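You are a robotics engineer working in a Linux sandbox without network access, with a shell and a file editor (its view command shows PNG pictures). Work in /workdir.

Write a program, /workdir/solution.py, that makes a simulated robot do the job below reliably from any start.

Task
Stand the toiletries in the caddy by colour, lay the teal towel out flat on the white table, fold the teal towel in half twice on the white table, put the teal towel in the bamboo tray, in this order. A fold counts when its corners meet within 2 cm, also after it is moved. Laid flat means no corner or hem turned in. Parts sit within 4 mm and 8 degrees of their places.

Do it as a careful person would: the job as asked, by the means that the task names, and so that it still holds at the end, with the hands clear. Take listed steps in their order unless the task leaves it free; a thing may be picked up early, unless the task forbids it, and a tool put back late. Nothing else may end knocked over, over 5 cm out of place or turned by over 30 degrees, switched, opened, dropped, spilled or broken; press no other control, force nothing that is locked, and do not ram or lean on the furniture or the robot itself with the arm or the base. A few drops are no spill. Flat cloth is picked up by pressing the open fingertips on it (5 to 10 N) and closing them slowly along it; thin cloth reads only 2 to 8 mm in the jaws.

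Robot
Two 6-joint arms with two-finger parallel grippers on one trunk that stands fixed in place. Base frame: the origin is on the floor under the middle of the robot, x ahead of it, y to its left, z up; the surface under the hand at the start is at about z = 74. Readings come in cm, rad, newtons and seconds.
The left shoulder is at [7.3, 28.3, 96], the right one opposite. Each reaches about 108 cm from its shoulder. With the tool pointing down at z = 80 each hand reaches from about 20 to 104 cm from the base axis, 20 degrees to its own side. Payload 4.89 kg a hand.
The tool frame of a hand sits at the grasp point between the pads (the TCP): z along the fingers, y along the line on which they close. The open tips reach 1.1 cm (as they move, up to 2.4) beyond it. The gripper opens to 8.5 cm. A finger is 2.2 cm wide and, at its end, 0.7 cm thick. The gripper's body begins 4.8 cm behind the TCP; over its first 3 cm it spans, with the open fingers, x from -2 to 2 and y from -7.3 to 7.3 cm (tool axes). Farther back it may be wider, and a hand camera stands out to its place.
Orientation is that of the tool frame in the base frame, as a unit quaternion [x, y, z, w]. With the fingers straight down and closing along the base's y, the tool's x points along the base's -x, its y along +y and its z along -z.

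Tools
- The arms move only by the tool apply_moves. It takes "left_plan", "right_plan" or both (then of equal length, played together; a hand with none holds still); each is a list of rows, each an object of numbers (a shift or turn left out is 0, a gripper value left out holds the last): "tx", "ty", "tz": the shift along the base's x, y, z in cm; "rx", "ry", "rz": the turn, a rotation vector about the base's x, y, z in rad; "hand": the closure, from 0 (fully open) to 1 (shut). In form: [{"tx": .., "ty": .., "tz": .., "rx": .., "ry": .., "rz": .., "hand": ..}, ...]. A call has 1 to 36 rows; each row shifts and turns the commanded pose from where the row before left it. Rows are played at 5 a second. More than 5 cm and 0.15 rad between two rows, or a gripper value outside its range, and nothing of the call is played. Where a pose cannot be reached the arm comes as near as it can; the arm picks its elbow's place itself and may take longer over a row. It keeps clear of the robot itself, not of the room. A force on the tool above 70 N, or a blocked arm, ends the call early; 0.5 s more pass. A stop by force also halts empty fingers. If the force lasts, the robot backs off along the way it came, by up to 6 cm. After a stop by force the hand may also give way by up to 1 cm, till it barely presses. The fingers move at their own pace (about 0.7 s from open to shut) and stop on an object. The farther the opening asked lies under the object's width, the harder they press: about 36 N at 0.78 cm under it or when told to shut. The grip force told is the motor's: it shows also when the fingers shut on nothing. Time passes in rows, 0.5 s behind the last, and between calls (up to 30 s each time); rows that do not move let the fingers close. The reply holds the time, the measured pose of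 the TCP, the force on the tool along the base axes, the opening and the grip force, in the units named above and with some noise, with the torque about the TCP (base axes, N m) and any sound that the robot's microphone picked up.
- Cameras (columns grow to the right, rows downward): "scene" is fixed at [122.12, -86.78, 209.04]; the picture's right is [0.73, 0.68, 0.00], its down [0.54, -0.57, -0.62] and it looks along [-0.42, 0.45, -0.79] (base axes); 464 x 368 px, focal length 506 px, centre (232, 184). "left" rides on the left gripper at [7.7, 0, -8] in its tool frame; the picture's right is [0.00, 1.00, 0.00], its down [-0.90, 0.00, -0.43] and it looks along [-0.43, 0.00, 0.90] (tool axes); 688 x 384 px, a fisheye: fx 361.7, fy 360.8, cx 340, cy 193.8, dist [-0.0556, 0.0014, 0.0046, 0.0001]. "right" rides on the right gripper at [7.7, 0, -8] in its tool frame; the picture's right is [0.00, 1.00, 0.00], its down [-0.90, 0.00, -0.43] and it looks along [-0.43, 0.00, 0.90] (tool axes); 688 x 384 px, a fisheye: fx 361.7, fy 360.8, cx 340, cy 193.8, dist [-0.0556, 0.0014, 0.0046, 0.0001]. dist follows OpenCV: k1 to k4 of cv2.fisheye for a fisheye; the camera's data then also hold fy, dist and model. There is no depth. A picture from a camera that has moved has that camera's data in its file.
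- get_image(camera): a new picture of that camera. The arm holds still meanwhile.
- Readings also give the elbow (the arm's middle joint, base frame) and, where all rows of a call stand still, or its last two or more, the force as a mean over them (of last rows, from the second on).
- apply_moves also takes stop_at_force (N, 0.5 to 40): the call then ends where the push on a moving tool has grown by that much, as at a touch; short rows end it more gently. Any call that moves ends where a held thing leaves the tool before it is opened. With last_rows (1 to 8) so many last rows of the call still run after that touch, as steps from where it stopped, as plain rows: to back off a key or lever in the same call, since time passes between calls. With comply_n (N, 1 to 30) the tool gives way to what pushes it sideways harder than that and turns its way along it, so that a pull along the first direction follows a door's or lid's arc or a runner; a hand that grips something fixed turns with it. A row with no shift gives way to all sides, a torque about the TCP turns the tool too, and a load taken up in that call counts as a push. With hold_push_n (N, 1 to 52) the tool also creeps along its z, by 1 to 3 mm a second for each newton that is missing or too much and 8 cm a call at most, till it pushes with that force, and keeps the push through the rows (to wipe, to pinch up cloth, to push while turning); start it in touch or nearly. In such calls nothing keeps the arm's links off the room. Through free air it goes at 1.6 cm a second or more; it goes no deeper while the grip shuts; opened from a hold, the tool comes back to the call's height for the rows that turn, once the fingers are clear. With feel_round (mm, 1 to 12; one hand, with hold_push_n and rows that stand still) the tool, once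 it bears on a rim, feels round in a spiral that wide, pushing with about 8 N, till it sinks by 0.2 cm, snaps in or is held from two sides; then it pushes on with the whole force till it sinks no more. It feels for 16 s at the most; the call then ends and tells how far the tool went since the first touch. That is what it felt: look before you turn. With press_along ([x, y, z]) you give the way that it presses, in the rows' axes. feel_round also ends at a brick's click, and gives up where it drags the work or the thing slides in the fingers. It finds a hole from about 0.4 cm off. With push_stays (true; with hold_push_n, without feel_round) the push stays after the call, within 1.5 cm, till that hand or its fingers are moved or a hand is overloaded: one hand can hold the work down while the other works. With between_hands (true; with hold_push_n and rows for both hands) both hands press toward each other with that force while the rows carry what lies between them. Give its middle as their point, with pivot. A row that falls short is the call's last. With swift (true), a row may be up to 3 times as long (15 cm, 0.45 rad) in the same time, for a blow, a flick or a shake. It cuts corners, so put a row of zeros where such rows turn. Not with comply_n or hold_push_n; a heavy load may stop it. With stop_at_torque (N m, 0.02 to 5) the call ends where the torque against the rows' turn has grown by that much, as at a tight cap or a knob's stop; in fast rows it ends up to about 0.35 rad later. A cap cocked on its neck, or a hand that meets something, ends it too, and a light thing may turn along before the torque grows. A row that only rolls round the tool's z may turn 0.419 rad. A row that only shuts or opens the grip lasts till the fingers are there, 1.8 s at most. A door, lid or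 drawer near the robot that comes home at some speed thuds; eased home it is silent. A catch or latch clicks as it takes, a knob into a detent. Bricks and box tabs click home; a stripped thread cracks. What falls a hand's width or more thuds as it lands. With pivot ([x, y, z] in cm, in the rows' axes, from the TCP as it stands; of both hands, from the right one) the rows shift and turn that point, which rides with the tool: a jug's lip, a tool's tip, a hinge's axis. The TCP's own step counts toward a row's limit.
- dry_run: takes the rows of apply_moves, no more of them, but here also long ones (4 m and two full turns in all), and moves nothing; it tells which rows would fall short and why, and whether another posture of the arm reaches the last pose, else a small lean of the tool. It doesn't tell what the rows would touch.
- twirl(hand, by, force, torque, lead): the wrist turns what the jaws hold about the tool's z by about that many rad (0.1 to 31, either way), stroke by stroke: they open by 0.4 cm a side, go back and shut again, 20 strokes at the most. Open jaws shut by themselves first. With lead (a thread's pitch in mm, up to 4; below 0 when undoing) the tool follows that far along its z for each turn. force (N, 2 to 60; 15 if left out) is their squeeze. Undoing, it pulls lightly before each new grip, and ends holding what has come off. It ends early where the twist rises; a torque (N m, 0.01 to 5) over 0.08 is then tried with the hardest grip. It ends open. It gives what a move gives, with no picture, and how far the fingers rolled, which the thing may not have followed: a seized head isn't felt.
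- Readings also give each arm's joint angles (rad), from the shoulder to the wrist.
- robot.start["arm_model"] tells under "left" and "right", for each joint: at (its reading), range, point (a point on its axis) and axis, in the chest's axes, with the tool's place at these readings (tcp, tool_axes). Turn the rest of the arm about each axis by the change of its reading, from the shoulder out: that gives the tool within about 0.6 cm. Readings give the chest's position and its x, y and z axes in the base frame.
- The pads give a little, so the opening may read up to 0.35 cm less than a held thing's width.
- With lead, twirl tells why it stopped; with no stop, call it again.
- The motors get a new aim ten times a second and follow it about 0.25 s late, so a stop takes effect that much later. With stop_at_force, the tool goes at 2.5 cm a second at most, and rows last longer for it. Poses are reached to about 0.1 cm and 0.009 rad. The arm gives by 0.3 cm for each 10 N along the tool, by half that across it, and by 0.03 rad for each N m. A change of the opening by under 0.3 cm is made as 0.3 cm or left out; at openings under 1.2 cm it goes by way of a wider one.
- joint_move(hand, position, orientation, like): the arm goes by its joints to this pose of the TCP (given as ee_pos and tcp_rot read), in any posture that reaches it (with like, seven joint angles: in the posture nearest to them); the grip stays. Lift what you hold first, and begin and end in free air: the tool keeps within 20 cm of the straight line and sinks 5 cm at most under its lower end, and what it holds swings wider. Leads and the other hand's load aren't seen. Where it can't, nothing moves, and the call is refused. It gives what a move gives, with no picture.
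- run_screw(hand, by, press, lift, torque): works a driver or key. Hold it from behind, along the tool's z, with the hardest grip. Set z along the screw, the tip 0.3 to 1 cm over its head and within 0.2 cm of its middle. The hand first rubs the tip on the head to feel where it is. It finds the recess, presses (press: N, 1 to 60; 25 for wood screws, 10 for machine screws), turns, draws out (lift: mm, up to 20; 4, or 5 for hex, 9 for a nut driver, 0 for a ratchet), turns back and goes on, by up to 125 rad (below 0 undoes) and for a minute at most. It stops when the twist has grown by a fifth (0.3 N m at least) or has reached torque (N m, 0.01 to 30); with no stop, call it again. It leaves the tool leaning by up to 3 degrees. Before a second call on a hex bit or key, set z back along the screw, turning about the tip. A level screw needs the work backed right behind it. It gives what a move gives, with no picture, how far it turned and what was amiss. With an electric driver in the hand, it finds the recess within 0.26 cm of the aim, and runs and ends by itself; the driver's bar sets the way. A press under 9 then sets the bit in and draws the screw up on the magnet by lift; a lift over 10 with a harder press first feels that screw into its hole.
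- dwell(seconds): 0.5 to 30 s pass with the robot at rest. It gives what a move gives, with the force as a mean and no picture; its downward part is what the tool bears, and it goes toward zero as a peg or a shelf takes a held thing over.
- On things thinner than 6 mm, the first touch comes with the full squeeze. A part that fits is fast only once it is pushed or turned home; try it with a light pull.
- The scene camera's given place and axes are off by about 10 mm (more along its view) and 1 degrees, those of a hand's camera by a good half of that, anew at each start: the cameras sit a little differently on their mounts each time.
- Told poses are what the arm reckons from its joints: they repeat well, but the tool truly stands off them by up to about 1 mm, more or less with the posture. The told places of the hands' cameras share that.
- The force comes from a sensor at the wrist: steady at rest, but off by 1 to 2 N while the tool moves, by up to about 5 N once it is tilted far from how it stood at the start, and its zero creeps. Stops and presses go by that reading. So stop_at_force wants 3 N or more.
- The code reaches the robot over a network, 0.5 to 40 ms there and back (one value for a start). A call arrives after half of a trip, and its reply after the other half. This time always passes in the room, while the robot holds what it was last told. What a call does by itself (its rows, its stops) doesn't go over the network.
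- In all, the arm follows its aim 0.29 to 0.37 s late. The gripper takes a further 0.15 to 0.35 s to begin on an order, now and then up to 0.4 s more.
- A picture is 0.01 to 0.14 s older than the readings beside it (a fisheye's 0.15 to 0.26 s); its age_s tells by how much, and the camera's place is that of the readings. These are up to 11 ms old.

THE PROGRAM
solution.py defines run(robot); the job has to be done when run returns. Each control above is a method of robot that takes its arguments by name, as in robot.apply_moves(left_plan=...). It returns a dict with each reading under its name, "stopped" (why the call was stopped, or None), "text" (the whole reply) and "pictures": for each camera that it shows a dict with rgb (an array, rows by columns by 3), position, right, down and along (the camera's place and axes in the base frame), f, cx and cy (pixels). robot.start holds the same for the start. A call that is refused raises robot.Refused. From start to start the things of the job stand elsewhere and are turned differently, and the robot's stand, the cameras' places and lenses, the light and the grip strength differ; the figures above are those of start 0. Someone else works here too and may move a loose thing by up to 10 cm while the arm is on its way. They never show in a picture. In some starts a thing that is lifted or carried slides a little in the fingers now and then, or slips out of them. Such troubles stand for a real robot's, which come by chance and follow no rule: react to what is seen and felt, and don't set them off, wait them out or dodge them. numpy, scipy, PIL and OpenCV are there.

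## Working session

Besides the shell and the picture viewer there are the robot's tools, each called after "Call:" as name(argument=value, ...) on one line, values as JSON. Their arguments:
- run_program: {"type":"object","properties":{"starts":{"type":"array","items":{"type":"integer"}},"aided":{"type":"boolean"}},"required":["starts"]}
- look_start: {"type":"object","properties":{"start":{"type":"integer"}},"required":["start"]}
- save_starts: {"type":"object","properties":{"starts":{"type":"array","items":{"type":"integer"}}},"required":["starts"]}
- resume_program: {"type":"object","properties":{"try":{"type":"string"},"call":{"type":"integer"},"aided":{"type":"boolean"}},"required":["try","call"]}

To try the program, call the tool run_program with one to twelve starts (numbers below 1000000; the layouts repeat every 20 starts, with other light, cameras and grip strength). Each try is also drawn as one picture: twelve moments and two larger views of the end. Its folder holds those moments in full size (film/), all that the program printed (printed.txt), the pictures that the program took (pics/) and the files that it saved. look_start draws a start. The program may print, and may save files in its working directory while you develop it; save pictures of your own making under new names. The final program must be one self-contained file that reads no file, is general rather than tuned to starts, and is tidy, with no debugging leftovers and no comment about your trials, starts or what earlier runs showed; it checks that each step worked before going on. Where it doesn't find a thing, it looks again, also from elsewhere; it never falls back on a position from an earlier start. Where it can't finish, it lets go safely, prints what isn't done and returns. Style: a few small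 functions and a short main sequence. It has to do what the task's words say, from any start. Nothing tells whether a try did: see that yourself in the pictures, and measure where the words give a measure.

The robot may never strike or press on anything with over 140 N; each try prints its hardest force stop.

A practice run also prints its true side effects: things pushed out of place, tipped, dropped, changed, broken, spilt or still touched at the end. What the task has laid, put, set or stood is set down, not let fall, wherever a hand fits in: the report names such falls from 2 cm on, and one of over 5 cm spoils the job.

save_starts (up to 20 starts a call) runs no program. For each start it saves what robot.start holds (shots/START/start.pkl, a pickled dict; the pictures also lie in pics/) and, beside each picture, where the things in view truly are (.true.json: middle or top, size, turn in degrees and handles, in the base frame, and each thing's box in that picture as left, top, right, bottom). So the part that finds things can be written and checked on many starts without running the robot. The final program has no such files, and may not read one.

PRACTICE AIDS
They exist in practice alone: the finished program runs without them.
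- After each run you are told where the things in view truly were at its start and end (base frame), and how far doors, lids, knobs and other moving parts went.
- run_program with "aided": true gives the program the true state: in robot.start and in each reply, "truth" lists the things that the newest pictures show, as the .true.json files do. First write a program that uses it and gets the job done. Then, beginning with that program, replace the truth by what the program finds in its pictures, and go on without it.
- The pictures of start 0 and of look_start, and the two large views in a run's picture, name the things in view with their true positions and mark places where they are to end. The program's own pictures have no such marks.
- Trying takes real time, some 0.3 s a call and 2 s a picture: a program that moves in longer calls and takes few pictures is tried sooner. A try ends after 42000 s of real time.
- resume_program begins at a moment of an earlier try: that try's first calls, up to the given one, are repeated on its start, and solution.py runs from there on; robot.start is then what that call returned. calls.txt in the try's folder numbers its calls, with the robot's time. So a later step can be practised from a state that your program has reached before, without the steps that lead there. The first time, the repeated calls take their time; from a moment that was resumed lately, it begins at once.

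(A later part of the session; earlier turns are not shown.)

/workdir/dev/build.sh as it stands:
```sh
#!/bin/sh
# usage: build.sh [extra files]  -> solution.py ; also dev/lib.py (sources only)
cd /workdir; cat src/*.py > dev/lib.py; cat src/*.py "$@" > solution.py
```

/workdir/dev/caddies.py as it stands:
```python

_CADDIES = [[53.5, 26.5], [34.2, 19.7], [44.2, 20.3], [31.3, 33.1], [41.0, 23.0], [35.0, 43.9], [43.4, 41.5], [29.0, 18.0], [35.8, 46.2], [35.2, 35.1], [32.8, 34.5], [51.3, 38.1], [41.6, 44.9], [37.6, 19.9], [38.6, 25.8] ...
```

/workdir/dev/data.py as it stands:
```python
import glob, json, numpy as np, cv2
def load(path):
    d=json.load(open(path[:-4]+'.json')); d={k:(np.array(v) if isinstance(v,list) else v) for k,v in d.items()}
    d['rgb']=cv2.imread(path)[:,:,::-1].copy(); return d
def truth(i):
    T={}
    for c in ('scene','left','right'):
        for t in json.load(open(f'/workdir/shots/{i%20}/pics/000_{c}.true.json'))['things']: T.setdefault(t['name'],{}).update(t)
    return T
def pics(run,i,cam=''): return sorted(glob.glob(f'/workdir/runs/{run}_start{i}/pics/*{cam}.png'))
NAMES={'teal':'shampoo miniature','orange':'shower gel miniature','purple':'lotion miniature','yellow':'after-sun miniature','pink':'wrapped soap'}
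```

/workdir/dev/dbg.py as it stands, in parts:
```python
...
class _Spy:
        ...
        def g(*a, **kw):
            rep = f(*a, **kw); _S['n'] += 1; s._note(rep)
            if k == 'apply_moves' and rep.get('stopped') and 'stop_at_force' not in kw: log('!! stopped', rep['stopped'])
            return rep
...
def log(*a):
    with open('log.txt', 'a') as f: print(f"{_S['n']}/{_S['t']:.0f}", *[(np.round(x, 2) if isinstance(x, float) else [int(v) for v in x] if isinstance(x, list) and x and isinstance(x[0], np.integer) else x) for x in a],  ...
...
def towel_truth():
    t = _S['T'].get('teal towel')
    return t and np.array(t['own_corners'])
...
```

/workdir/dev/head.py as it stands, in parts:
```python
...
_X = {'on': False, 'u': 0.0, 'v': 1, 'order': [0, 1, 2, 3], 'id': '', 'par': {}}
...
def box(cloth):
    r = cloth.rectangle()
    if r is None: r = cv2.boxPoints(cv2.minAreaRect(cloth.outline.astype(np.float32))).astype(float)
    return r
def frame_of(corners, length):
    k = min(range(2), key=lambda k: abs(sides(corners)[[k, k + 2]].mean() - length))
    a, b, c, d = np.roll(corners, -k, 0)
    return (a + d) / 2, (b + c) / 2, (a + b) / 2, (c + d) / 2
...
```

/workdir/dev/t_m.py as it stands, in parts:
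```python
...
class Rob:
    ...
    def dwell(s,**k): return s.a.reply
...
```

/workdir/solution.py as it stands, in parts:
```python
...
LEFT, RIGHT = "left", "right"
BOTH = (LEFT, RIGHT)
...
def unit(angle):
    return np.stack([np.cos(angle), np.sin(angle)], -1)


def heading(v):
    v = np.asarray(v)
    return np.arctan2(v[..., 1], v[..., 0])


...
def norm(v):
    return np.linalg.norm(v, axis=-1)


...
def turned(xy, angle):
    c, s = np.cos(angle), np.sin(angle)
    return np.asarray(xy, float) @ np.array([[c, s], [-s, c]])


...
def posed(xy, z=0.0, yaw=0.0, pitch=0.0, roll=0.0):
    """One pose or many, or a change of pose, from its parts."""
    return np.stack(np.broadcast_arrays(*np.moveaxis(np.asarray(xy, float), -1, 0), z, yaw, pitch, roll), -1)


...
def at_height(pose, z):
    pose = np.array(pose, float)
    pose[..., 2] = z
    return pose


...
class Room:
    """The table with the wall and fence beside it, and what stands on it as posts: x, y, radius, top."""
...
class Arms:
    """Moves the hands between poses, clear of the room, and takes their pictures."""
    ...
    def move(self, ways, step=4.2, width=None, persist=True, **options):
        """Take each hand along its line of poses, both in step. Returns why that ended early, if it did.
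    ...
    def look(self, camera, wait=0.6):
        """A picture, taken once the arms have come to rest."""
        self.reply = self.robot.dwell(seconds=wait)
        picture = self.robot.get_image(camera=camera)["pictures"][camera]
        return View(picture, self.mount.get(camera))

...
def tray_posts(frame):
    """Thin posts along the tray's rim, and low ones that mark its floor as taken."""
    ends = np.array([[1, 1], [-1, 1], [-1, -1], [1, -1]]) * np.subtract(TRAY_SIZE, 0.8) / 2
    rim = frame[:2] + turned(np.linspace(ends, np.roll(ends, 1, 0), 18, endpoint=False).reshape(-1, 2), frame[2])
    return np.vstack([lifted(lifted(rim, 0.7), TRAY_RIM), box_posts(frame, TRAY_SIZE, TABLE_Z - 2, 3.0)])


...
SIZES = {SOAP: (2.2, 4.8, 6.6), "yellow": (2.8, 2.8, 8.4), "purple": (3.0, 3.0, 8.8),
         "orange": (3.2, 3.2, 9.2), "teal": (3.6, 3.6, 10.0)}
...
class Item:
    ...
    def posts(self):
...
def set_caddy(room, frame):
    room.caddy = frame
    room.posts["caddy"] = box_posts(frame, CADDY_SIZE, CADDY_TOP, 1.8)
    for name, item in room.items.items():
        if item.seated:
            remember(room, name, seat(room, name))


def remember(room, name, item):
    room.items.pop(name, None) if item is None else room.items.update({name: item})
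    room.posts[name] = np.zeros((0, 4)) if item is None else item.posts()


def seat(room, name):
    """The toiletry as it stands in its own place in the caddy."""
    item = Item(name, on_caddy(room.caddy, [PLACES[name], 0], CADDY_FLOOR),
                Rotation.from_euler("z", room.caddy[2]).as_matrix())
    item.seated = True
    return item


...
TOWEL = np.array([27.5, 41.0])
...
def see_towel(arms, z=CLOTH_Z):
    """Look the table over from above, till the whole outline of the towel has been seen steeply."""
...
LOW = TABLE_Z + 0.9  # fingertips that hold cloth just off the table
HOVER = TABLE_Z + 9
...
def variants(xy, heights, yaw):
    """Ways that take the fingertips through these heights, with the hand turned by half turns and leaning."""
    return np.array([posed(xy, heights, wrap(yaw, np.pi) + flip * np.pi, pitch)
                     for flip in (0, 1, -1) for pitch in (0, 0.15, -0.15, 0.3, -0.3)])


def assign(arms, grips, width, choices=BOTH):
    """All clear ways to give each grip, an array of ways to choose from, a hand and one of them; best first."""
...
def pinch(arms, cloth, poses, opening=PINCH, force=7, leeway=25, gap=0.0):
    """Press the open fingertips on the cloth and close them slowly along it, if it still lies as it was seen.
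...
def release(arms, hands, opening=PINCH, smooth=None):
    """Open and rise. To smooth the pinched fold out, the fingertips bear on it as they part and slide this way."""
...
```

View /workdir/dev/m.png

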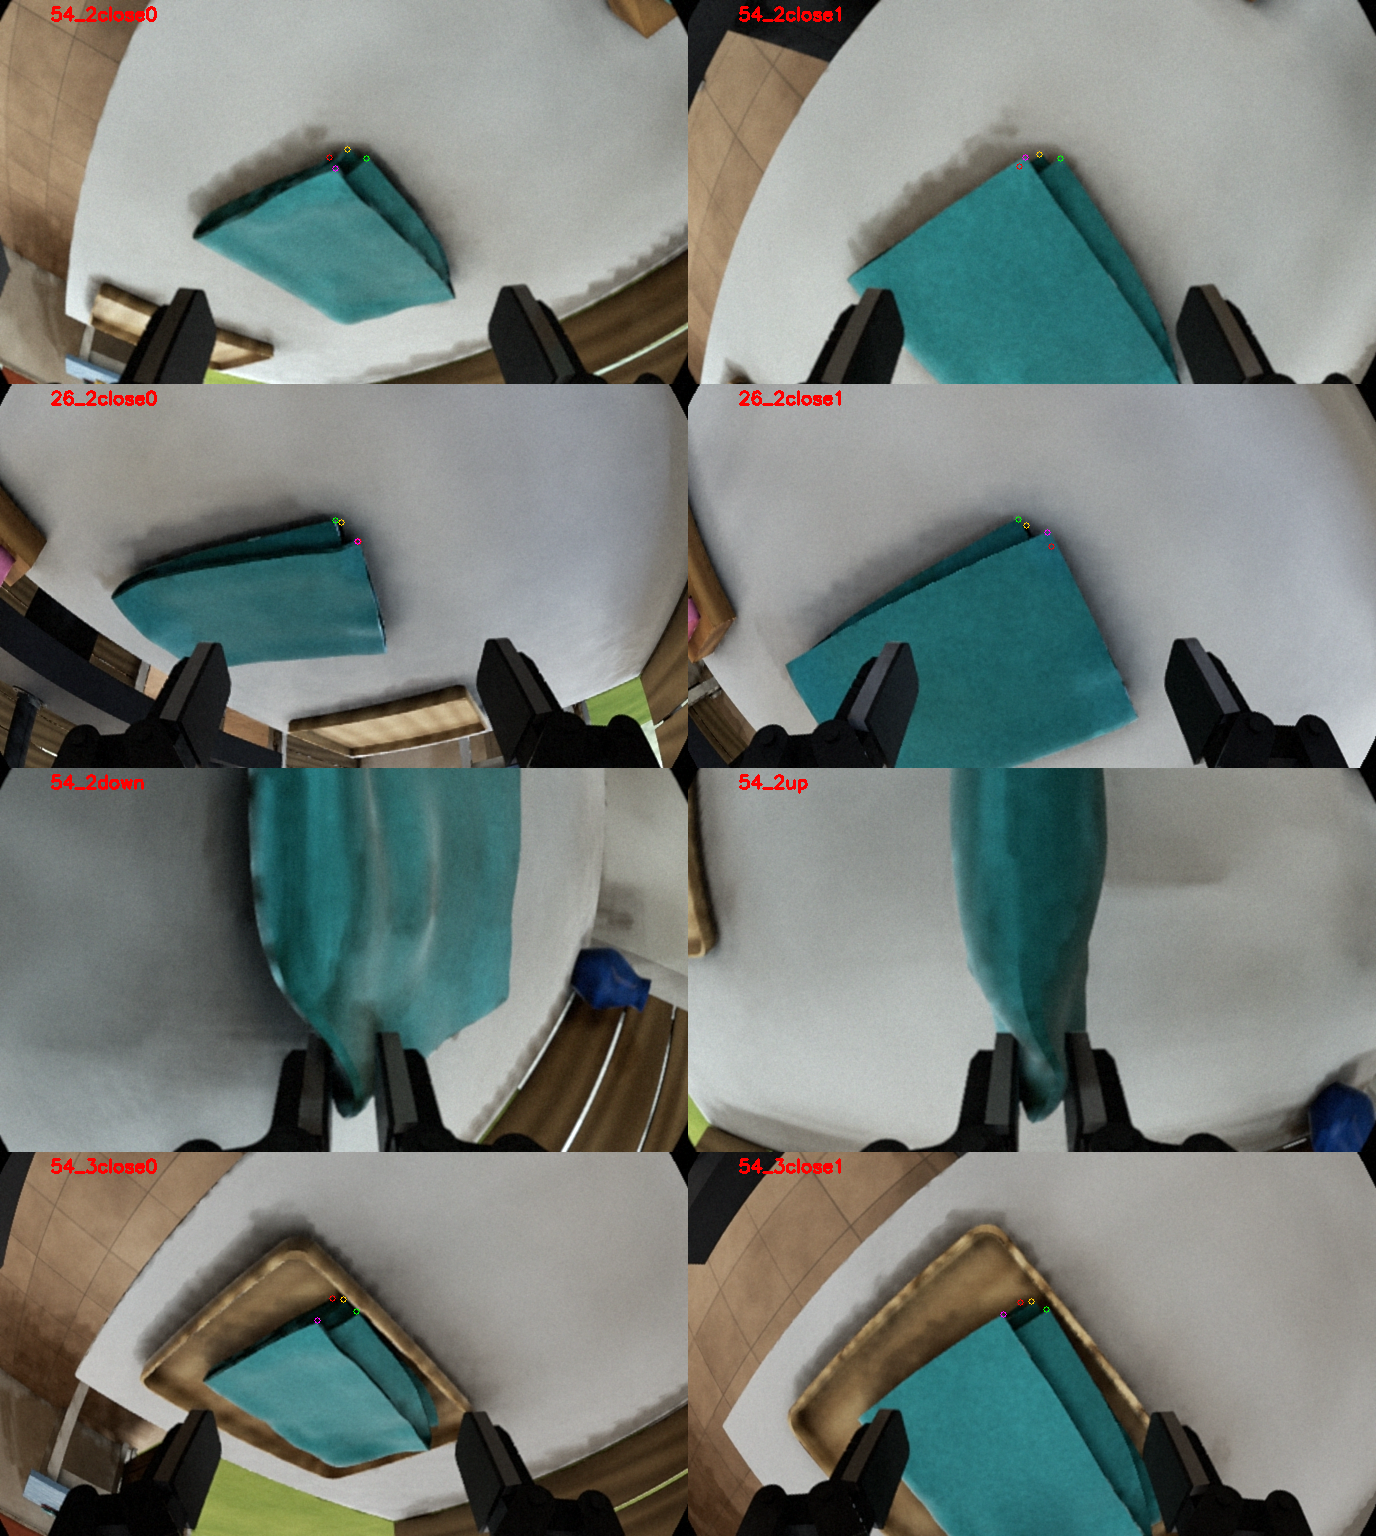

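```bash
cd /workdir && cat dev/mkres.py dev/res.py; for s in 34 37 38 41; do echo == $s; grep -n -E "0done|1done|2before|PAR" runs/015_start$s/log.txt | head -4 | cut -c1-260; tail -1 runs/015_start$s/log.txt; done; head -30 runs/015_start34/log.txt | cut -c1-200; head -5 runs/015_start34/calls.txt | cut -c1-200; tail -2 runs/009*/log.txt runs/010*/log.txt
```

```text
"""emit dev code that rebuilds room + mounts for resumed tries"""
import sys; sys.path.insert(0,'/workdir/dev')
from tops import *
D={}
for a in sys.argv[1:]:
    run,i=a.split(':'); i=int(i); T=truth(i)
    D[i]=dict(tb=T['white table']['top'][:2],caddy=[*T['caddy']['centre'][:2],float(np.radians(T['caddy']['yaw']))],m=[mount_of(run,i,h).round(4).tolist() for h in BOTH])
print(f'''
_RES = {D}
def resumed(robot):
    room = Room(); arms = Arms(robot, room); robot.get_image(camera='scene'); T = _S['T']
    i = min(_RES, key=lambda i: norm(np.subtract(_RES[i]['tb'], T['white table']['top'][:2])) + (norm(np.subtract(_RES[i]['caddy'][:2], T['caddy']['centre'][:2])) if 'caddy' in T else 0))
    d = _RES[i]; tb = np.array(d['tb']); room.low, room.high = tb - [34, 59], tb + [34, 59]
    set_caddy(room, np.array(d['caddy'])); room.posts['vase'] = np.array([[*(tb + [25, 45]), 7, 89.5]])
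    room.tray = np.r_[tb + [-15, -37.5], 0]; room.posts['tray'] = tray_posts(room.tray)
    for k in SIZES: remember(room, k, seat(room, k))
    arms.mount = dict(zip(BOTH, np.array(d['m'])))
    return arms, i
''')

_RES = {6: {'tb': [60.0, 0.0], 'caddy': [43.4, 41.5, -0.10471975511965978], 'm': [[-0.08, -0.03, 0.4, 0.0012, -0.0098, 0.0035], [-0.36, -0.41, 0.66, -0.0023, 0.0014, 0.0017]]}, 1: {'tb': [55.0, -10.0], 'caddy': [34.2, 19.7, -1.5882496193148399], 'm': [[-0.59, 0.38, -0.16, -0.0002, 0.0049, -0.0002], [0.53, -0.03, -0.59, 0.0035, 0.0037, -0.0012]]}, 5: {'tb': [60.0, 0.0], 'caddy': [35.0, 43.9, 1.6406094968746698], 'm': [[0.94, -0.88, -0.82, 0.0007, -0.0016, -0.0038], [-0.35, -0.39, -0.51, -0.0003, -0.0038, 0.0005]]}}
def resumed(robot):
    room = Room(); arms = Arms(robot, room); robot.get_image(camera='scene'); T = _S['T']
    i = min(_RES, key=lambda i: norm(np.subtract(_RES[i]['tb'], T['white table']['top'][:2])) + (norm(np.subtract(_RES[i]['caddy'][:2], T['caddy']['centre'][:2])) if 'caddy' in T else 0))
    d = _RES[i]; tb = np.array(d['tb']); room.low, room.high = tb - [34, 59], tb + [34, 59]
    set_caddy(room, np.array(d['caddy'])); room.posts['vase'] = np.array([[*(tb + [25, 45]), 7, 89.5]])
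    room.tray = np.r_[tb + [-15, -37.5], 0]; room.posts['tray'] = box_posts(room.tray, TRAY_SIZE, TRAY_RIM, 3.0)
    for k in SIZES: remember(room, k, seat(room, k))
    arms.mount = dict(zip(BOTH, np.array(d['m'])))
    return arms, i

== 34
50:223/326 PAR 2 {'kind': 'FX', 'X': 1, 'Q1': {'opening': 4.6, 'force': 7, 'inset': 1.8, 'gap': 0}, 'Q2': {'opening': 6, 'force': 7, 'gap': 1.25, 'margin': 0.3, 'side': 4, 'extra': 3, 'arc': 0.5, 'smooth': 0.5}, 'Q3': {'d': 2.2, 'R': 0.8, 'gap': 1.25, 'path': 
88:330/550 0done [[0.0, 0.0, 0.3], [-0.2, 27.5, 0.3], [41.1, 27.4, 0.5], [41.3, -0.2, 0.3]] 0.99 75.0 {'box': array([41.1, 27.5, 41.4, 27.6]), 'tries': 4}
95:357/604 1done [[0.0, 0.0, 0.3], [1.2, 0.2, 0.4], [0.1, 27.6, 0.4], [0.9, 27.8, 0.7]] 0.52 76.6 {'area': 582, 'box': array([20.8, 27.6, 21. , 27.2]), 'rect': True}
97:357/604 2before [[0.0, -0.0, 0.4], [-0.2, -1.2, 0.3], [27.4, -1.0, 0.4], [27.6, -0.1, 0.7]] 0.52 76.6 {'mid': 0.19298485955532446}
1473/2665 wall 10891
== 37
51:227/348 PAR 5 {'kind': 'BX', 'X': 1, 'Q1': {'opening': 4.6, 'force': 7, 'inset': 1.8, 'gap': 0}, 'Q2': {'opening': 5, 'force': 10, 'gap': 1.7, 'inset': 2.6, 'hem': 0.0}, 'Q3': {'d': 4.5, 'R': 0.8, 'gap': 1.25, 'path': 'hang', 'release': 'plain', 'extra': 1.
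77:308/520 0done [[0.0, 0.0, 1.1], [-0.4, 27.2, 0.3], [-41.8, 27.0, 0.3], [-41.2, -0.5, 0.3]] 1.0 75.1 {'box': array([41.6, 26.9, 41.3, 27.5]), 'tries': 3}
84:335/573 1done [[0.0, 0.0, 0.4], [0.9, -0.6, 1.4], [-1.5, 27.4, 0.3], [0.3, 26.8, 0.3]] 0.52 77.1 {'area': 583, 'box': array([21. , 27.3, 20.5, 27.8]), 'rect': True}
86:335/573 2before [[0.0, -0.0, 1.4], [0.7, -0.9, 0.4], [28.1, -2.0, 0.3], [27.5, -0.3, 0.3]] 0.52 77.1 {'mid': 0.6691143982070048}
1589/2753 wall 11264
== 38
51:223/357 PAR 6 {'kind': 'FX', 'X': 1, 'Q1': {'opening': 4.6, 'force': 7, 'inset': 1.8, 'gap': 0}, 'Q2': {'opening': 6, 'force': 10, 'gap': 1.25, 'margin': 1.3, 'side': 2.4, 'extra': 3, 'arc': 0, 'smooth': 0.5}, 'Q3': {'d': 4.5, 'R': 0.8, 'gap': 1.25, 'path':
77:304/518 0done [[0.0, 0.0, 0.3], [-27.5, -1.0, 0.4], [-28.6, 40.9, 0.3], [-0.9, 41.2, 0.6]] 1.0 74.8 {'box': array([27.5, 41.3, 27.5, 41.7]), 'tries': 3}
84:331/569 1done [[0.0, 0.0, 0.3], [0.9, 0.1, 0.8], [-0.0, -27.8, 0.3], [1.1, -27.7, 0.9]] 0.52 76.5 {'area': 581, 'box': array([27.6, 20.3, 28.2, 20.7]), 'rect': True}
86:331/569 2before [[0.0, -0.0, 0.9], [-0.1, -1.1, 0.3], [27.7, -1.1, 0.3], [27.8, -0.3, 0.8]] 0.52 76.5 {'mid': 0.049804737964482385}
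1484/2582 wall 10478
== 41
55:233/340 PAR 9 {'kind': 'FX', 'X': 1, 'Q1': {'opening': 4.6, 'force': 7, 'inset': 1.8, 'gap': 0}, 'Q2': {'opening': 4.6, 'force': 7, 'gap': 0, 'margin': 1.3, 'side': 2.4, 'extra': 3, 'arc': 0, 'smooth': 0}, 'Q3': {'d': 4.5, 'R': 0.35, 'gap': 0, 'path': 'hang
88:346/512 0done [[0.0, 0.0, 0.3], [-23.6, 14.1, 0.3], [-3.2, 50.1, 0.3], [20.3, 35.7, 0.3]] 1.0 74.8 {'box': array([41.2, 27.2, 41.2, 27.2]), 'tries': 3}
96:373/564 1done [[0.0, 0.0, 0.3], [0.5, 0.8, 0.9], [-1.4, 27.8, 0.3], [-0.8, 28.4, 0.8]] 0.52 75.6 {'area': 577, 'box': array([21. , 27.5, 21.1, 26.7]), 'rect': True}
98:373/564 2before [[0.0, -0.0, 0.9], [-0.8, -0.6, 0.3], [27.1, -0.7, 0.3], [27.6, -0.1, 0.8]] 0.52 75.6 {'mid': 0.11145807893091637}
1617/2740 wall 11448
28/26 cal right [-0.24  0.18  0.14] [ 0.02  0.65 -0.58] [187, 182, 188, 188] [-0.03 -0.05 -0.32]
50/51 cal left [-0.21  0.23  0.28] [-0.1  -0.16  0.12] [188, 147, 188, 185, 146] [ 0.05  0.   -0.36]
58/69    both 0.54 True [ 0.01 -0.03  0.  ]
58/69 pink [ 0.01 -0.03  0.  ] gap 1.6 [71.91 40.37 78.2  -0.82  0.    0.  ] [37.2  15.91 79.   -0.15  0.    0.  ] 2.2
62/74    over 0.48 [-0.05 -0.06  0.  ]
64/80    grip 4.89 4.8
70/89    over 0.71 [-0.02  0.02  0.  ]
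72/96    grip 2.19 2.2
76/103    caddy 175 [ 0.05 -0.01 -0.31]
80/108    caddy 170 [ 0.05 -0.01 -0.28]
84/118    down -2.86 (array([ 0.01, -0.11,  0.8 ]), 0, 0.0)
91/126    caddy 156 [ 0.05 -0.01 -0.34]
91/126    seated [1. 1. 1. 1. 1. 1. 1. 1. 1. 1. 1. 1. 1. 1. 1. 1. 1. 1.] [-0.12 -0.05  0.  ] (array([0.1 , 0.01, 0.8 ]), 0, 0.0)
99/135    both 0.58 True [ 0.12 -0.01  0.  ]
99/135 yellow [ 0.12 -0.01  0.  ] gap 1.6 [50.82 29.19 78.2   1.05  0.    0.  ] [37.92 20.84 79.    1.05  0.    0.  ] 2.8
103/140    over 0.61 [0.14 0.   0.  ]
105/147    grip 2.81 2.8
109/152    caddy 88 [ 0.04 -0.04 -0.32]
113/156    caddy 72 [ 0.05 -0.01 -0.36]
117/166    down -2.76 (array([0.05, 0.  , 0.8 ]), 0, '')
124/176    caddy 135 [ 0.06  0.03 -0.42]
124/176    seated [ 0.6  1.   1.   1.   1.   0.9  0.9  0.8  0.8 -1.  -1.  -1.  -1.  -1.  -0.8 -0.2  0.6  1. ] [ 0.05 -0.06  0.  ] (array([0.05, 0.  , 0.8 ]), 0, '')
132/185    both 0.68 True [ 0.11 -0.04  0.  ]
132/185 purple [ 0.11 -0.04  0.  ] gap 1.6 [52.41 23.36 78.2   0.    0.    0.  ] [38.66 25.83 79.    1.05  0.    0.  ] 3.0
136/190    over 0.7 [ 0.12 -0.03  0.  ]
138/196    grip 3.0 3.0
142/201    caddy 68 [ 0.06 -0.01 -0.39]
146/205    caddy 49 [ 0.06  0.   -0.32]
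150/216    down -2.76 (array([0.1 , 0.01, 0.8 ]), 0, '')
157/225    caddy 112 [ 0.04  0.03 -0.39]
1 1.7 s apply_moves
2 2.8 s dwell
3 2.8 s get_image
4 4.0 s dwell
5 4.0 s get_imagetail: option used in invalid context -- 2
```

```bash
cd /workdir && cat src/e_items.py; grep -n "def survey" -A45 src/d_find.py
```

```text
# ---------------------------------------------------------------- getting to know the room

ASIDE = {LEFT: posed([48, 34], 114), RIGHT: posed([48, -42], 114)}
GRIP_HEIGHT = 4.2    # the fingertips, above a toiletry's foot
SQUEEZE = -0.6       # the least reckoned clearance with which the fingers still feel their way down


def survey(arms):
    """Find the table and what is on it, and learn how the hand cameras truly sit."""
    room = arms.room
    views = [View(arms.robot.start["pictures"][hand]) for hand in BOTH]
    for x, y, pitch in ((46, 23, 0.6), (58, 24, 0.3), (50, 16, 0.0), (42, 20, 0.3)):
        arms.move({hand: [posed([x, y * SIDE[hand]], 108, 0, pitch)] for hand in BOTH})
        views += [arms.look(hand) for hand in BOTH]
        find_table(room, views)
        find_vase(room, views)
        room.tray, room.caddy = find_tray(room, views), find_caddy(room, views[::2])
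        if len(views) > 4 and room.tray is not None and room.caddy is not None:
            break
    else:
        raise Trouble("the tray or the caddy is not to be seen")
    calibrate(arms, RIGHT, ((45, 1.2, 0, 0), (30, 1.6, 0, 6), (32, 0, 0.44, -5), (35, -1.6, 0.7, 0)))
    arms.travel({RIGHT: ASIDE[RIGHT]})
    views = views[::2] + calibrate(arms, LEFT, ((38, 0, 0.44, 0), (25, 2.0, 0.44, 7), (25, 0, 0.2, -7),
                                                (25, -0.8, 0, 7), (25, -2.0, 0.44, -7)))
    for view in views:
        view.remount(arms.mount[LEFT])
    for name in SIZES:
        remember(room, name, max((find_item(room, view, name) for view in views), key=lambda found: found[1])[0])
    cells = grid(room.low, room.high, 2.0)
    room.posts["towel"] = lifted(lifted(cells[evidence(views, "teal", lifted(cells, TABLE_Z + 1)) > 0], 1), TABLE_Z - 2)


def calibrate(arms, hand, stands):
    """Look at the caddy from these distances, yaws, pitches and offsets, and fit the camera's mount."""
    room = arms.room
    if hand == RIGHT:
        arms.travel({LEFT: posed([66, 28], 112)})
    for _ in range(3):
        views = [arms.inspect(hand, on_caddy(room.caddy, [0, 0]) + aside * lifted(unit(yaw + np.pi / 2), 0),
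                              distance, yaw, pitch) for distance, yaw, pitch, aside in stands]
        frame = find_caddy(room, views[-2:])
        frame, mount, counts = fit_caddy(views, room.caddy if frame is None else frame, np.zeros(6), (20, 10, 4, 2))
        log("cal", hand, mount[:3], np.degrees(mount[3:]), counts, caddy_error(frame))  #D
        if max(counts) > 90:
            set_caddy(room, frame)
        if sorted(counts)[1] > 90:
            arms.mount[hand] = mount
            return views
    raise Trouble(f"the {hand} camera does not get a good look at the caddy")


def set_caddy(room, frame):
    room.caddy = frame
    room.posts["caddy"] = box_posts(frame, CADDY_SIZE, CADDY_TOP, 1.8)
    for name, item in room.items.items():
        if item.seated:
            remember(room, name, seat(room, name))


def remember(room, name, item):
    room.items.pop(name, None) if item is None else room.items.update({name: item})
    room.posts[name] = np.zeros((0, 4)) if item is None else item.posts()


def seat(room, name):
    """The toiletry as it stands in its own place in the caddy."""
    item = Item(name, on_caddy(room.caddy, [PLACES[name], 0], CADDY_FLOOR),
                Rotation.from_euler("z", room.caddy[2]).as_matrix())
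    item.seated = True
    return item


def track_caddy(arms, view):
    """Correct the caddy's place by this view, or look for it anew. Returns whether it was where expected."""
    room = arms.room
    frame, _, (count,) = fit_caddy([view], room.caddy, reaches=(6, 3, 2))
    log("   caddy", count, caddy_error(frame))  #D
    if count >= 40:
        set_caddy(room, frame)
        return True
    for yaw in (0, 1.2, -1.2):
        view = arms.inspect(LEFT, on_caddy(room.caddy, [0, 0]), 40, yaw, 0.2, floor=CRUISE_Z + 3)
        frame = find_caddy(room, [view])
        if frame is not None:
            frame, _, (count,) = fit_caddy([view], frame)
            if count >= 50:
                there = norm(frame - room.caddy) < 0.5
                set_caddy(room, frame)
                return there
    raise Trouble("the caddy is not to be seen")


def locate(arms, name):
    """Find a toiletry on the table and fix its place from two sides: where it was last seen, else anywhere."""
    room = arms.room
    spots = [[x, y] for y in (0.8, 0.55, 0.25) for x in (0.25, 0.7)] * TABLE_SIZE + room.low
    stands = [(lifted(spot, TABLE_Z), 42, 0) for spot in spots]
    if name in room.items:
        stands = [(room.items[name].middle(), distance, yaw) for distance, yaw in ((23, 0.7), (38, -0.5))] + stands
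    for point, distance, yaw in stands:
        views = [arms.inspect(LEFT, point, distance, yaw, -0.1)]
        item = find_item(room, views[0], name)[0]
        for turn in (-1.5, 1.5, -0.7):
            if item is None:
                break
            views.append(arms.inspect(LEFT, item.middle(), 22, yaw + turn, -0.1))
            again = find_item(room, views[-1], name)[0]
            for guess in (again, item) if again else (item,):
                both, score = fit_item(views[-2:], guess, (6, 4, 2))
                log("   both", round(score, 2), both.stands(), item_error(both))  #D
                if score > 0.42 and (both.stands() or again and not (item.stands() or again.stands())):
                    remember(room, name, both if both.stands() or name == SOAP else right_way_round(views[-2:], both))
                    return room.items[name]
            item = again or item
    raise Trouble(f"the {name} toiletry is not to be seen")


# ---------------------------------------------------------------- standing the toiletries in the caddy

def way_down(arms, item, poses, widths):
    """For each pose that grips this item, the clearance on the way down to it with these openings."""
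    but = (item.name, "caddy") if item.seated else (item.name,)
    return np.array([min(arms.room.clearance(LEFT, [raised(pose, up) for up in (0, 3, 7, 13)], width, but).min(), 1.6)
                     for pose, width in zip(poses, np.broadcast_to(widths, len(poses)))])


def upright_grips(item, pitch):
    """Poses that grip a standing item at this pitch, and the width that each holds."""
    step = np.pi / 2 if item.name == SOAP else np.pi / 12
    yaws = np.arange(-np.pi, np.pi, step) + heading(item.axes[:, 0]) % step * (item.name == SOAP)
    across = np.abs(np.sin(yaws - heading(item.axes[:, 0]))) > 0.7
    return posed(item.foot[:2], item.foot[2] + GRIP_HEIGHT, yaws, pitch), np.where(across, item.size[0], item.size[1])


def plan_grip(arms, item, pitches=(0, 0.2, 0.4, -0.2, 0.6, -0.4)):
    """The best way to take a standing item and put it in its place: clearance, both poses and the width held."""
    best, goal = None, seat(arms.room, item.name)
    for pitch in pitches:
        (takes, widths), (puts, put_widths) = upright_grips(item, pitch), upright_grips(goal, pitch)
        take_gaps, put_gaps = way_down(arms, item, takes, widths + 2.2), way_down(arms, goal, puts, put_widths + 1.0)
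        gaps = np.minimum.outer(take_gaps, put_gaps) - 9 * np.not_equal.outer(widths, put_widths)
        turns = np.abs(np.subtract.outer(takes[:, 3], puts[:, 3])) + np.abs(takes[:, 3:4]) + np.abs(puts[:, 3])
        scores = gaps + 0.2 * np.add.outer(take_gaps, put_gaps) - 0.8 * abs(pitch) - 0.04 * turns - 0.1 * put_widths
        i, j = np.unravel_index(scores.argmax(), scores.shape)
        if best is None or scores[i, j] > best[0]:
            best = scores[i, j], gaps[i, j], takes[i], puts[j], widths[i]
    return best[1:]


def holds(arms, width):
    return abs(arms.width(LEFT) - width + 0.1) < 0.45


def let_go(arms, width):
    """Open a little, so that the item can right itself between the fingers, and rise."""
    arms.grip([LEFT], [width + 0.3] * 3 + [width + 1.0])
    arms.move({LEFT: [at_height(arms.pose[LEFT], max(CRUISE_Z, arms.pose[LEFT][2]))]}, step=2.0)


def take(arms, item, pose, width):
    """Grip the item, if a last look finds it still in its place. Returns whether it is held."""
    opening = min(width + 2.2, OPEN)
    arms.travel({LEFT: raised(pose, 9)}, width=opening)
    seen, score = fit_item([arms.look(LEFT)], item, (8, 4, 2))
    log("   over", round(score, 2), item_error(seen))  #D
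    if score < 0.12 or norm(seen.middle() - item.middle()) > 0.7:
        return False
    if not arms.move({LEFT: [pose]}, step=1.5, stop_at_force=5):
        arms.grip([LEFT], np.linspace(width + 1.4, width - 0.8, 6))
        log("   grip", arms.width(LEFT), width)  #D
        if holds(arms, width):
            return True
    let_go(arms, opening - 1.0)
    return False


def set_down(arms, pose, width):
    """Set the held item on the table by this pose, or else where the hand is, feeling for the table."""
    if holds(arms, width):
        with contextlib.suppress(Trouble):
            arms.travel({LEFT: raised(pose, 3)}, step=2.5)
    if holds(arms, width):
        arms.move({LEFT: [at_height(arms.pose[LEFT], min(pose[2], arms.pose[LEFT][2]) - 1)]}, step=0.2, stop_at_force=4)
    let_go(arms, width)


def rim_contact(arms):
    """Press the held item lightly on what stops it, and tell from the torque where on its foot that is."""
    loads = []
    for by in (-0.13, 0.55):
        arms.move({LEFT: [raised(arms.pose[LEFT], by)]})
        arms.reply = arms.robot.dwell(seconds=0.5)
        loads.append(np.r_[arms.force(LEFT), arms.reply["left_ft_torque"]])
    force, torque = np.split(loads[0] - loads[1], 2)
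    foot = TIP * tool_axes(arms.pose[LEFT])[:, 2] - GRIP_HEIGHT * UP
    log("      load", force, torque)  #D
    return np.cross(UP, 100 * torque - np.cross(foot, force))[:2] / max(force[2], 1) * (force[2] > 1)


def ease_in(arms, name, pose, width):
    """Lower the item into its hole; where it meets the rim, lift it and shift away from there."""
    rim = pose[2] + CADDY_TOP - CADDY_FLOOR
    pose, last = raised(pose, -0.5), np.zeros(2)
    for _ in range(14):
        arms.move({LEFT: [at_height(pose, arms.pose[LEFT][2])]})
        arms.move({LEFT: [pose]}, step=0.15, stop_at_force=4)
        log("   down", round(arms.pose[LEFT][2] - rim, 2), truth_offset(name))  #D
        if not holds(arms, width):
            return False
        if arms.pose[LEFT][2] < rim - 1.0:
            arms.grip([LEFT], [width - 0.8] * 3, hold_push_n=4, press_along=[0, 0, -1])
            return True
        contact = turned(rim_contact(arms), -arms.room.caddy[2]) / SIZES[name][:2]
        away = -contact / (norm(contact) + 1e-6)
        log("      away", away, contact)  #D
        pose[:2] += turned(away * (0.17 if away @ last > 0.7 else 0.1), arms.room.caddy[2])
        last = away
    arms.move({LEFT: [at_height(arms.pose[LEFT], CRUISE_Z)]}, step=2.0)
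    return False


def square_up(arms, soap, width):
    """Close once on the two faces of the soap that are not this far apart: that sets it true to the hand."""
    poses, widths = map(np.concatenate, zip(*(upright_grips(soap, pitch) for pitch in (0, 0.3, -0.3))))
    gaps = way_down(arms, soap, poses, widths + 2.2) - 9 * (widths == width)
    k = np.argmax(gaps - np.abs(poses[:, 3:5]) @ [0.04, 0.8])
    if gaps[k] > 0.3 and take(arms, soap, poses[k], widths[k]):
        let_go(arms, widths[k])


def line_up(arms, name, put, width):
    """Bring the held item down to just over its hole, looking at the caddy twice. Returns the pose that seats it."""
    room, yaw = arms.room, put[3] - arms.room.caddy[2]
    arms.travel({LEFT: at_height(put, CRUISE_Z)}, step=2.2)
    for above in (5.0, 1.3):
        if not (holds(arms, width) and track_caddy(arms, arms.look(LEFT))):
            raise Trouble("the toiletry has slipped or the caddy has moved")
        put = np.r_[seat(room, name).at([0, 0, GRIP_HEIGHT]), put[3] + wrap(room.caddy[2] + yaw - put[3]), put[4:]]
        arms.move({LEFT: [at_height(put, arms.pose[LEFT][2])]}, step=2.2)
        arms.move({LEFT: [at_height(put, CADDY_TOP + GRIP_HEIGHT + above)]}, step=1.0, stop_at_force=5)
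    return put


def stow(arms, item):
    """Take a standing item to its place in the caddy, or else put it back. Returns whether it went home."""
    gap, pose, put, width = plan_grip(arms, item)
    log(item.name, item_error(item), "gap", round(gap, 2), pose, put, width)  #D
    if gap < SQUEEZE:
        raise Trouble(f"there is no room to take the {item.name} toiletry")
    if item.name == SOAP:
        square_up(arms, item, width)
    if not take(arms, item, pose, width):
        return False
    with contextlib.suppress(Trouble):
        if ease_in(arms, item.name, line_up(arms, item.name, put, width), width):
            let_go(arms, width)
            return True
    set_down(arms, pose, width)
    return False


def plan_righting(arms, item, width, lean, sense):
    """Clearance and poses to take a lying item by a grip that leans toward its top and to set it on a free spot.

    From a good lean it is swung upright; else it is laid there so that it can be taken that way next.
    """
    room, point, upright = arms.room, item.at([0, 0, GRIP_HEIGHT - 0.8]), lean > 0.3
    pose = posed(point[:2], max(TABLE_Z + 0.5 + 0.8 * abs(lean), point[2] - 0.6),
                 heading(sense * item.axes[:, 2]), sense * lean)
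    spots = grid([35, -10], [80, 40], 5).reshape(-1, 2)
    z, pitch = (TABLE_Z + GRIP_HEIGHT - 0.8, sense * (lean - np.pi / 2)) if upright else pose[[2, 4]]
    puts = posed(spots[np.argsort(-room.free_gap(spots))[:16], None], z, np.arange(-3, 3.1, 0.5), pitch).reshape(-1, 6)
    then = raised(puts, 7) if upright else posed(puts[:, :2], z + 0.7, puts[:, 3], sense * 0.8)
    gaps = np.min([room.clearance(LEFT, poses, width + 1, [item.name]) for poses in (puts, raised(puts, 14), then)], 0)
    k = np.argmax(np.minimum(gaps, 3) + 0.3 * np.minimum(room.free_gap(puts[:, :2]), 10)
                  - 0.05 * norm(puts[:, :2] - [55, 15]) - 0.1 * abs(puts[:, 3] - pose[3]))
    return min(way_down(arms, item, [pose], width + 2.2)[0], gaps[k]), upright, pose, puts[k]


def stand_up(arms, item):
    """Set a lying item on its foot, or at least move it to where that can be done."""
    width = item.size[1 if abs(item.axes[2, 0]) > 0.7 else 0]
    plans = [plan_righting(arms, item, width, lean, sense) for lean in (0.8, 0.6, 0.4, 0, -0.3, -0.6) for sense in (1, -1)]
    gap, upright, pose, put = max(plans, key=lambda plan: min(plan[0], 1.2) + 0.8 * plan[1])
    log(item.name, "lies", item_error(item), "gap", round(gap, 2), pose, put)  #D
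    if gap < SQUEEZE:
        raise Trouble(f"there is no room to take the {item.name} toiletry")
    if take(arms, item, pose, width):
        set_down(arms, put, width)
        remember(arms.room, item.name, Item(item.name, lifted(put[:2], TABLE_Z), np.eye(3)))


def is_seated(arms, name):
    """Whether the item's colour shows where it would stand in the caddy, from one side or the other."""
    for turn in (np.pi / 2, -np.pi / 2, np.pi / 2):
        view = arms.inspect(LEFT, seat(arms.room, name).middle(), 24, wrap(arms.room.caddy[2] + turn), 0.0)
        if track_caddy(arms, view):
            item = seat(arms.room, name)
            facing = item.size[0] / 2 * unit(heading(view.position - item.foot))
            body = item.foot + np.linspace([[0, 0, 0.6], [*facing, 3.2]], [[0, 0, 3], [*facing, 0.68 * item.size[2]]], 9)
            seen = fit_item([view], item, (4, 2))[0]
            log("   seated", evidence([view], name, body).T.ravel().round(1), seen.foot - item.foot, truth_offset(name))  #D
            if (evidence([view], name, body) > 0.3).sum() >= 4 and norm(seen.foot - item.foot) < 0.6:
                return True
    return False


def stand_toiletries(arms):
    """Put each toiletry in its place, those that are easy to get at first, and try again where it fails."""
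    room, tries = arms.room, dict.fromkeys(SIZES, 0)

    def ease(name):
        item = room.items.get(name)
        return (min(plan_grip(arms, item)[0], 1.0) if item and item.stands() else 0) - 0.3 * tries[name]

    while left := [name for name in SIZES if name not in room.items or not room.items[name].seated]:
        name = max(left, key=ease)
        tries[name] += 1
        if tries[name] > 12:
            raise Trouble(f"the {name} toiletry would not go into the caddy")
        try:
            item = locate(arms, name)
            if not item.stands():
                stand_up(arms, item)
            elif stow(arms, item):
                remember(room, name, seat(room, name))
        except Trouble as trouble:
            log("TROUBLE", trouble)  #D
            tries[name] += 3
            if is_seated(arms, name):
                remember(room, name, seat(room, name))
        if name in room.items and room.items[name].seated and not is_seated(arms, name):
            remember(room, name, None)
    room.posts.pop("towel", None)
```

```bash
cd /workdir && cat > dev/mkres2.py <<'E'
import sys,re,numpy as np; sys.path.insert(0,'/workdir/dev')
from data import truth
run,s=sys.argv[1],int(sys.argv[2]); T=truth(s%20); m={}
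for l in open(f'/workdir/runs/{run}_start{s}/log.txt'):
    if ' cal ' in l:
        a=[np.array(x.split(),float) for x in re.findall(r'\[([^\],]*)\]',l)[:2]]; m[l.split()[2]]=np.r_[a[0],np.radians(a[1])].round(4).tolist()
print(f'''
def resumed(robot):
    room = Room(); arms = Arms(robot, room); robot.get_image(camera='scene')
    tb = np.array({T['white table']['top'][:2]}); room.low, room.high = tb - [34, 59], tb + [34, 59]
    set_caddy(room, np.array({[*T['caddy']['centre'][:2],float(np.radians(T['caddy']['yaw']))]})); room.posts['vase'] = np.array([[*(tb + [25, 45]), 7, 89.5]])
    room.tray = np.r_[tb + [-15, -37.5], 0]; room.posts['tray'] = tray_posts(room.tray)
    for k in SIZES: remember(room, k, seat(room, k))
    arms.mount = {{h: np.array(v) for h, v in {m}.items()}}
    return arms
''')
E
python dev/mkres2.py 015 38 > dev/res.py; cat dev/res.py
cat > dev/main_r1.py <<'E'
def order_half(closed_dir, d0):
    C = towel_truth(); a = np.argsort(C[:, :2] @ d0); lead, trail = a[2:], a[:2]
    top = lambda p: sorted(p, key=lambda k: -C[k, 2])
    _X['order'] = top(lead) + top(trail)[::-1]
def show(arms, tag, hang=False):
    arms.look(LEFT, 0.8); C = towel_truth()[_X['order']]; R = np.c_[turned(C[:, :2] - C[0, :2], -_X['u']) * [1, _X['v']], C[:, 2] - 74]
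    h = min(BOTH, key=lambda h: norm(arms.pose[h][:3] - C.mean(0))); L = norm(C - arms.pose[h][:3])
    x = L - L[0] if hang else R[:, 0]; g = lambda a: ' '.join(f'{v:.1f}' for v in a)
    print(tag, 'x', g(x[1:]), 'y', g(R[1:, 1]), 'E', round((x[1] + x[2] - x[3]) / 2, 2), *(('flare', g(R[1:, 0]), 'L', g(L)) if hang else ('z', g(R[:, 2]))), 'g', g([arms.reply[h + '_grip_force'] for h in BOTH]))
def run(robot):
    arms = resumed(robot); cloth = see_towel(arms, 74.7); Q = dict(opening=8.3, force=6, gap=1.25, inset=2.6); opening = Q['opening']
    p, q, m, n = frame_of(box(cloth), TOWEL[0]); e = unit(heading(n - m)); u = unit(heading(q - p))
    points = [m + Q['inset'] * e, n - Q['inset'] * e]; hang = norm(q - p) / 2 - opening / 2 + 0.5; z = LOW + hang + 3
    ways = assign(arms, [variants(xy, (LOW, HOVER, z), heading(u) + np.pi / 2) for xy in points], opening)[0]; poses = {h: w[0] for h, w in ways.items()}
    d = u * np.sign(u @ (np.array([55, -3]) - cloth.middle)); order_half(e, d); _X['u'] = heading(-d); _X['v'] = np.sign(turned(-d, np.pi / 2) @ (towel_truth()[:, :2].mean(0) - cloth.middle))
    print(poses, d)
    pinch(arms, cloth, poses, opening, Q['force'], 40, Q['gap']); show(arms, 'pinched')
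    P = dict(arms.pose)
    def go(s, z, roll, step=2.0): arms.move({h: [at_height(P[h], z) + posed(s * d, roll=roll * np.sin(P[h][3] - heading(d)))] for h in BOTH}, step=step)
    go(0, z, 0); show(arms, 'up', 1)
    robot.dwell(seconds=10); show(arms, 'wait', 1)
    go(-8, z, 0, 2.5); robot.dwell(seconds=1); show(arms, 'moved', 1)
    for r in (0.4, 0.8, 1.1, 0):
        go(-8, z, r); show(arms, f'roll{r}', 1)
    go(-8 + hang + 10, 75.6, 0, 1.5); show(arms, 'down')
    release(arms, BOTH, 3.4); cloth = see_towel(arms, 75.2); show(arms, 'end')
E
sh dev/build.sh dev/caddies.py dev/head.py dev/res.py dev/main_r1.py dev/dbg.py; python -m py_compile solution.py
```

```text
def resumed(robot):
    room = Room(); arms = Arms(robot, room); robot.get_image(camera='scene')
    tb = np.array([65.0, -5.0]); room.low, room.high = tb - [34, 59], tb + [34, 59]
    set_caddy(room, np.array([45.3, 37.3, 1.5533430342749532])); room.posts['vase'] = np.array([[*(tb + [25, 45]), 7, 89.5]])
    room.tray = np.r_[tb + [-15, -37.5], 0]; room.posts['tray'] = tray_posts(room.tray)
    for k in SIZES: remember(room, k, seat(room, k))
    arms.mount = {h: np.array(v) for h, v in {'right': [0.16, 0.02, -0.49, 0.0047, 0.0058, 0.004], 'left': [-0.37, -0.49, 1.7, 0.0037, 0.0054, -0.0037]}.items()}
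    return arms
```

Call:
resume_program(try="015_start38", call=331, aided=true)

```text
start 38: the program ran to its end; ended at 649 s after 58 calls; force stops 0; side effects: none; picture: runs/016_start38/film.png
truly, at the start (base frame, cm): caddy middle [45.3, 37.3, 75.8], turned 89.0 degrees; shampoo miniature middle [63.8, 43.8, 79.0], turned -124.0 degrees; shower gel miniature middle [62.3, 27.2, 78.6], turned 53.0 degrees; lotion miniature middle [68.7, 8.4, 78.4], turned -4.0 degrees; after-sun miniature middle [41.3, 17.1, 78.2], turned 111.0 degrees; wrapped soap middle [74.8, 24.5, 77.3], turned -31.0 degrees; teal towel middle [49.2, -9.2, 76.1], its own corners [[43.7, 0.8, 74.5], [41.0, -10.1, 74.5], [40.0, -21.0, 74.6], [45.9, -1.0, 79.2]], 28% lying open; white table top [65.0, -5.0, 74.0], turned -90.0 degrees; bamboo tray top [50.0, -42.5, 74.5], turned -90.0 degrees; round vase middle [90.0, 40.0, 81.6], turned -90.0 degrees
truly, at the end (base frame, cm): caddy middle [45.3, 37.3, 75.8], turned 89.0 degrees; shampoo miniature middle [45.1, 27.3, 79.8], turned -124.0 degrees; shower gel miniature middle [45.2, 32.3, 79.4], turned 54.0 degrees; lotion miniature middle [45.3, 37.3, 79.2], turned -4.0 degrees; after-sun miniature middle [45.4, 42.3, 79.0], turned 111.0 degrees; wrapped soap middle [45.5, 47.4, 78.1], turned -91.0 degrees; teal towel middle [50.3, -6.8, 75.2], its own corners [[59.3, -15.1, 75.6], [57.6, -15.2, 74.3], [59.7, -13.7, 74.3], [60.0, -13.7, 74.8]], 28% lying open; white table top [65.0, -5.0, 74.0], turned -90.0 degrees; bamboo tray top [50.0, -42.5, 74.5], turned -90.0 degrees
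{'right': array([ 59.21, -12.72,  74.9 ,   1.83,  -0.15,   0.  ]), 'left': array([55.07,  1.92, 74.9 , -1.31,  0.  ,  0.  ])} [-0.97 -0.26]
pinched x -0.1 20.5 20.5 y -0.9 -1.1 -0.2 E -0.08 z 0.9 0.3 0.3 0.8 g 4.5 3.3
up x 0.5 0.3 -0.1 y -0.8 -0.8 -0.1 E 0.47 flare 1.6 2.2 3.1 L 10.7 11.3 11.0 10.6 g 4.5 3.5
wait x 0.5 0.3 -0.1 y -0.9 -0.8 -0.1 E 0.47 flare 1.5 2.2 3.3 L 10.7 11.3 11.0 10.6 g 4.9 3.5
moved x 0.5 0.4 -0.1 y -0.9 -0.8 -0.2 E 0.53 flare 1.8 2.5 3.7 L 10.7 11.2 11.1 10.6 g 4.9 2.9
roll0.4 x 0.4 0.2 -0.7 y -0.8 -1.0 -0.2 E 0.65 flare 0.9 1.7 3.0 L 11.0 11.4 11.2 10.3 g 4.3 3.4
roll0.8 x 0.2 -0.1 -1.4 y -0.6 -1.2 -0.3 E 0.73 flare 1.1 2.1 3.2 L 11.2 11.4 11.1 9.8 g 3.7 2.5
roll1.1 x 0.1 -0.4 -2.0 y -0.6 -1.4 -0.3 E 0.82 flare 1.0 2.0 3.0 L 11.2 11.3 10.8 9.3 g 4.0 3.0
roll0 x 1.1 1.0 -0.3 y -0.8 -1.4 -0.1 E 1.25 flare 0.2 1.5 2.9 L 11.1 12.3 12.2 10.8 g 1.8 1.1
down x 2.5 2.8 1.6 y -0.8 -0.7 0.4 E 1.81 z 0.3 0.3 0.8 1.6 g 3.5 2.0
end x 2.4 2.7 1.7 y -0.9 -0.8 0.3 E 1.73 z 0.3 0.3 0.8 1.6 g 0.0 0.1
```

```bash
cd /workdir && python - <<'E'
s=open('dev/main_r1.py').read()
a=s.index("    robot.dwell(seconds=10)"); 
s=s[:a]+'''    go(-8, z, 0, 2.5); robot.dwell(seconds=1)
    def along(steps): arms.move({h: [at_height(P[h], 74 + zz) + posed((s - 8) * d, roll=r * np.sin(P[h][3] - heading(d))) for s, zz, r in steps] for h in BOTH}, step=1.5)
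    along([(0, 12, 0), (4, 9.8, 0.1), (9, 7, 0.35)]); show(arms, 'z7')
    along([(13, 4.5, 0.7)]); show(arms, 'z4.5')
    along([(17, 2.3, 1.1)]); show(arms, 'down')
    release(arms, BOTH, 2.2); cloth = see_towel(arms, 75.2); show(arms, 'end')
'''
open('dev/main_r2.py','w').write(s)
E
sh dev/build.sh dev/caddies.py dev/head.py dev/res.py dev/main_r2.py dev/dbg.py; python -m py_compile solution.py
```

```text
(no output)
```

Call:
resume_program(try="015_start38", call=331, aided=true)

```text
start 38: the program ran to its end; ended at 630 s after 47 calls; force stops 0; side effects: none; picture: runs/017_start38/film.png
truly, at the start (base frame, cm): caddy middle [45.3, 37.3, 75.8], turned 89.0 degrees; shampoo miniature middle [63.8, 43.8, 79.0], turned -124.0 degrees; shower gel miniature middle [62.3, 27.2, 78.6], turned 53.0 degrees; lotion miniature middle [68.7, 8.4, 78.4], turned -4.0 degrees; after-sun miniature middle [41.3, 17.1, 78.2], turned 111.0 degrees; wrapped soap middle [74.8, 24.5, 77.3], turned -31.0 degrees; teal towel middle [49.2, -9.2, 76.1], its own corners [[43.7, 0.8, 74.5], [41.0, -10.1, 74.5], [40.0, -21.0, 74.6], [45.9, -1.0, 79.2]], 28% lying open; white table top [65.0, -5.0, 74.0], turned -90.0 degrees; bamboo tray top [50.0, -42.5, 74.5], turned -90.0 degrees; round vase middle [90.0, 40.0, 81.6], turned -90.0 degrees
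truly, at the end (base frame, cm): caddy middle [45.3, 37.3, 75.8], turned 89.0 degrees; shampoo miniature middle [45.1, 27.3, 79.8], turned -124.0 degrees; shower gel miniature middle [45.2, 32.3, 79.4], turned 54.0 degrees; lotion miniature middle [45.3, 37.3, 79.2], turned -4.0 degrees; after-sun miniature middle [45.4, 42.3, 79.0], turned 111.0 degrees; wrapped soap middle [45.5, 47.4, 78.1], turned -91.0 degrees; teal towel middle [50.8, 10.2, 76.3], its own corners [[56.4, 12.4, 74.3], [48.6, 2.5, 74.3], [49.8, 6.4, 74.3], [52.1, 12.2, 74.2]], 23% lying open; white table top [65.0, -5.0, 74.0], turned -90.0 degrees; bamboo tray top [50.0, -42.5, 74.5], turned -90.0 degrees
{'right': array([ 59.19, -12.73,  74.9 ,   1.83,  -0.15,   0.  ]), 'left': array([55.  ,  1.82, 74.9 , -1.31,  0.  ,  0.  ])} [-0.97 -0.26]
pinched x -0.1 20.6 20.6 y -0.9 -1.2 -0.5 E -0.05 z 0.9 0.3 0.3 0.8 g 7.5 3.3
up x 0.5 0.3 -0.1 y -0.8 -0.7 -0.0 E 0.43 flare 1.3 1.9 3.0 L 10.6 11.1 10.9 10.5 g 7.4 3.0
z7 x 3.0 3.8 4.6 y -0.8 -0.7 0.1 E 1.11 z 0.3 0.3 0.7 0.9 g 6.6 2.9
z4.5 x 3.0 3.6 3.4 y -1.0 -0.8 0.1 E 1.59 z 0.3 0.3 0.7 1.1 g 5.4 2.1
down x 2.0 2.2 1.4 y -0.7 -0.5 0.4 E 1.41 z 0.3 0.3 0.9 1.6 g 4.9 2.8
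end x 2.2 5.9 10.1 y -3.5 -8.5 -7.5 E -1.02 z 0.3 0.3 0.2 0.3 g 0.1 0.1
```

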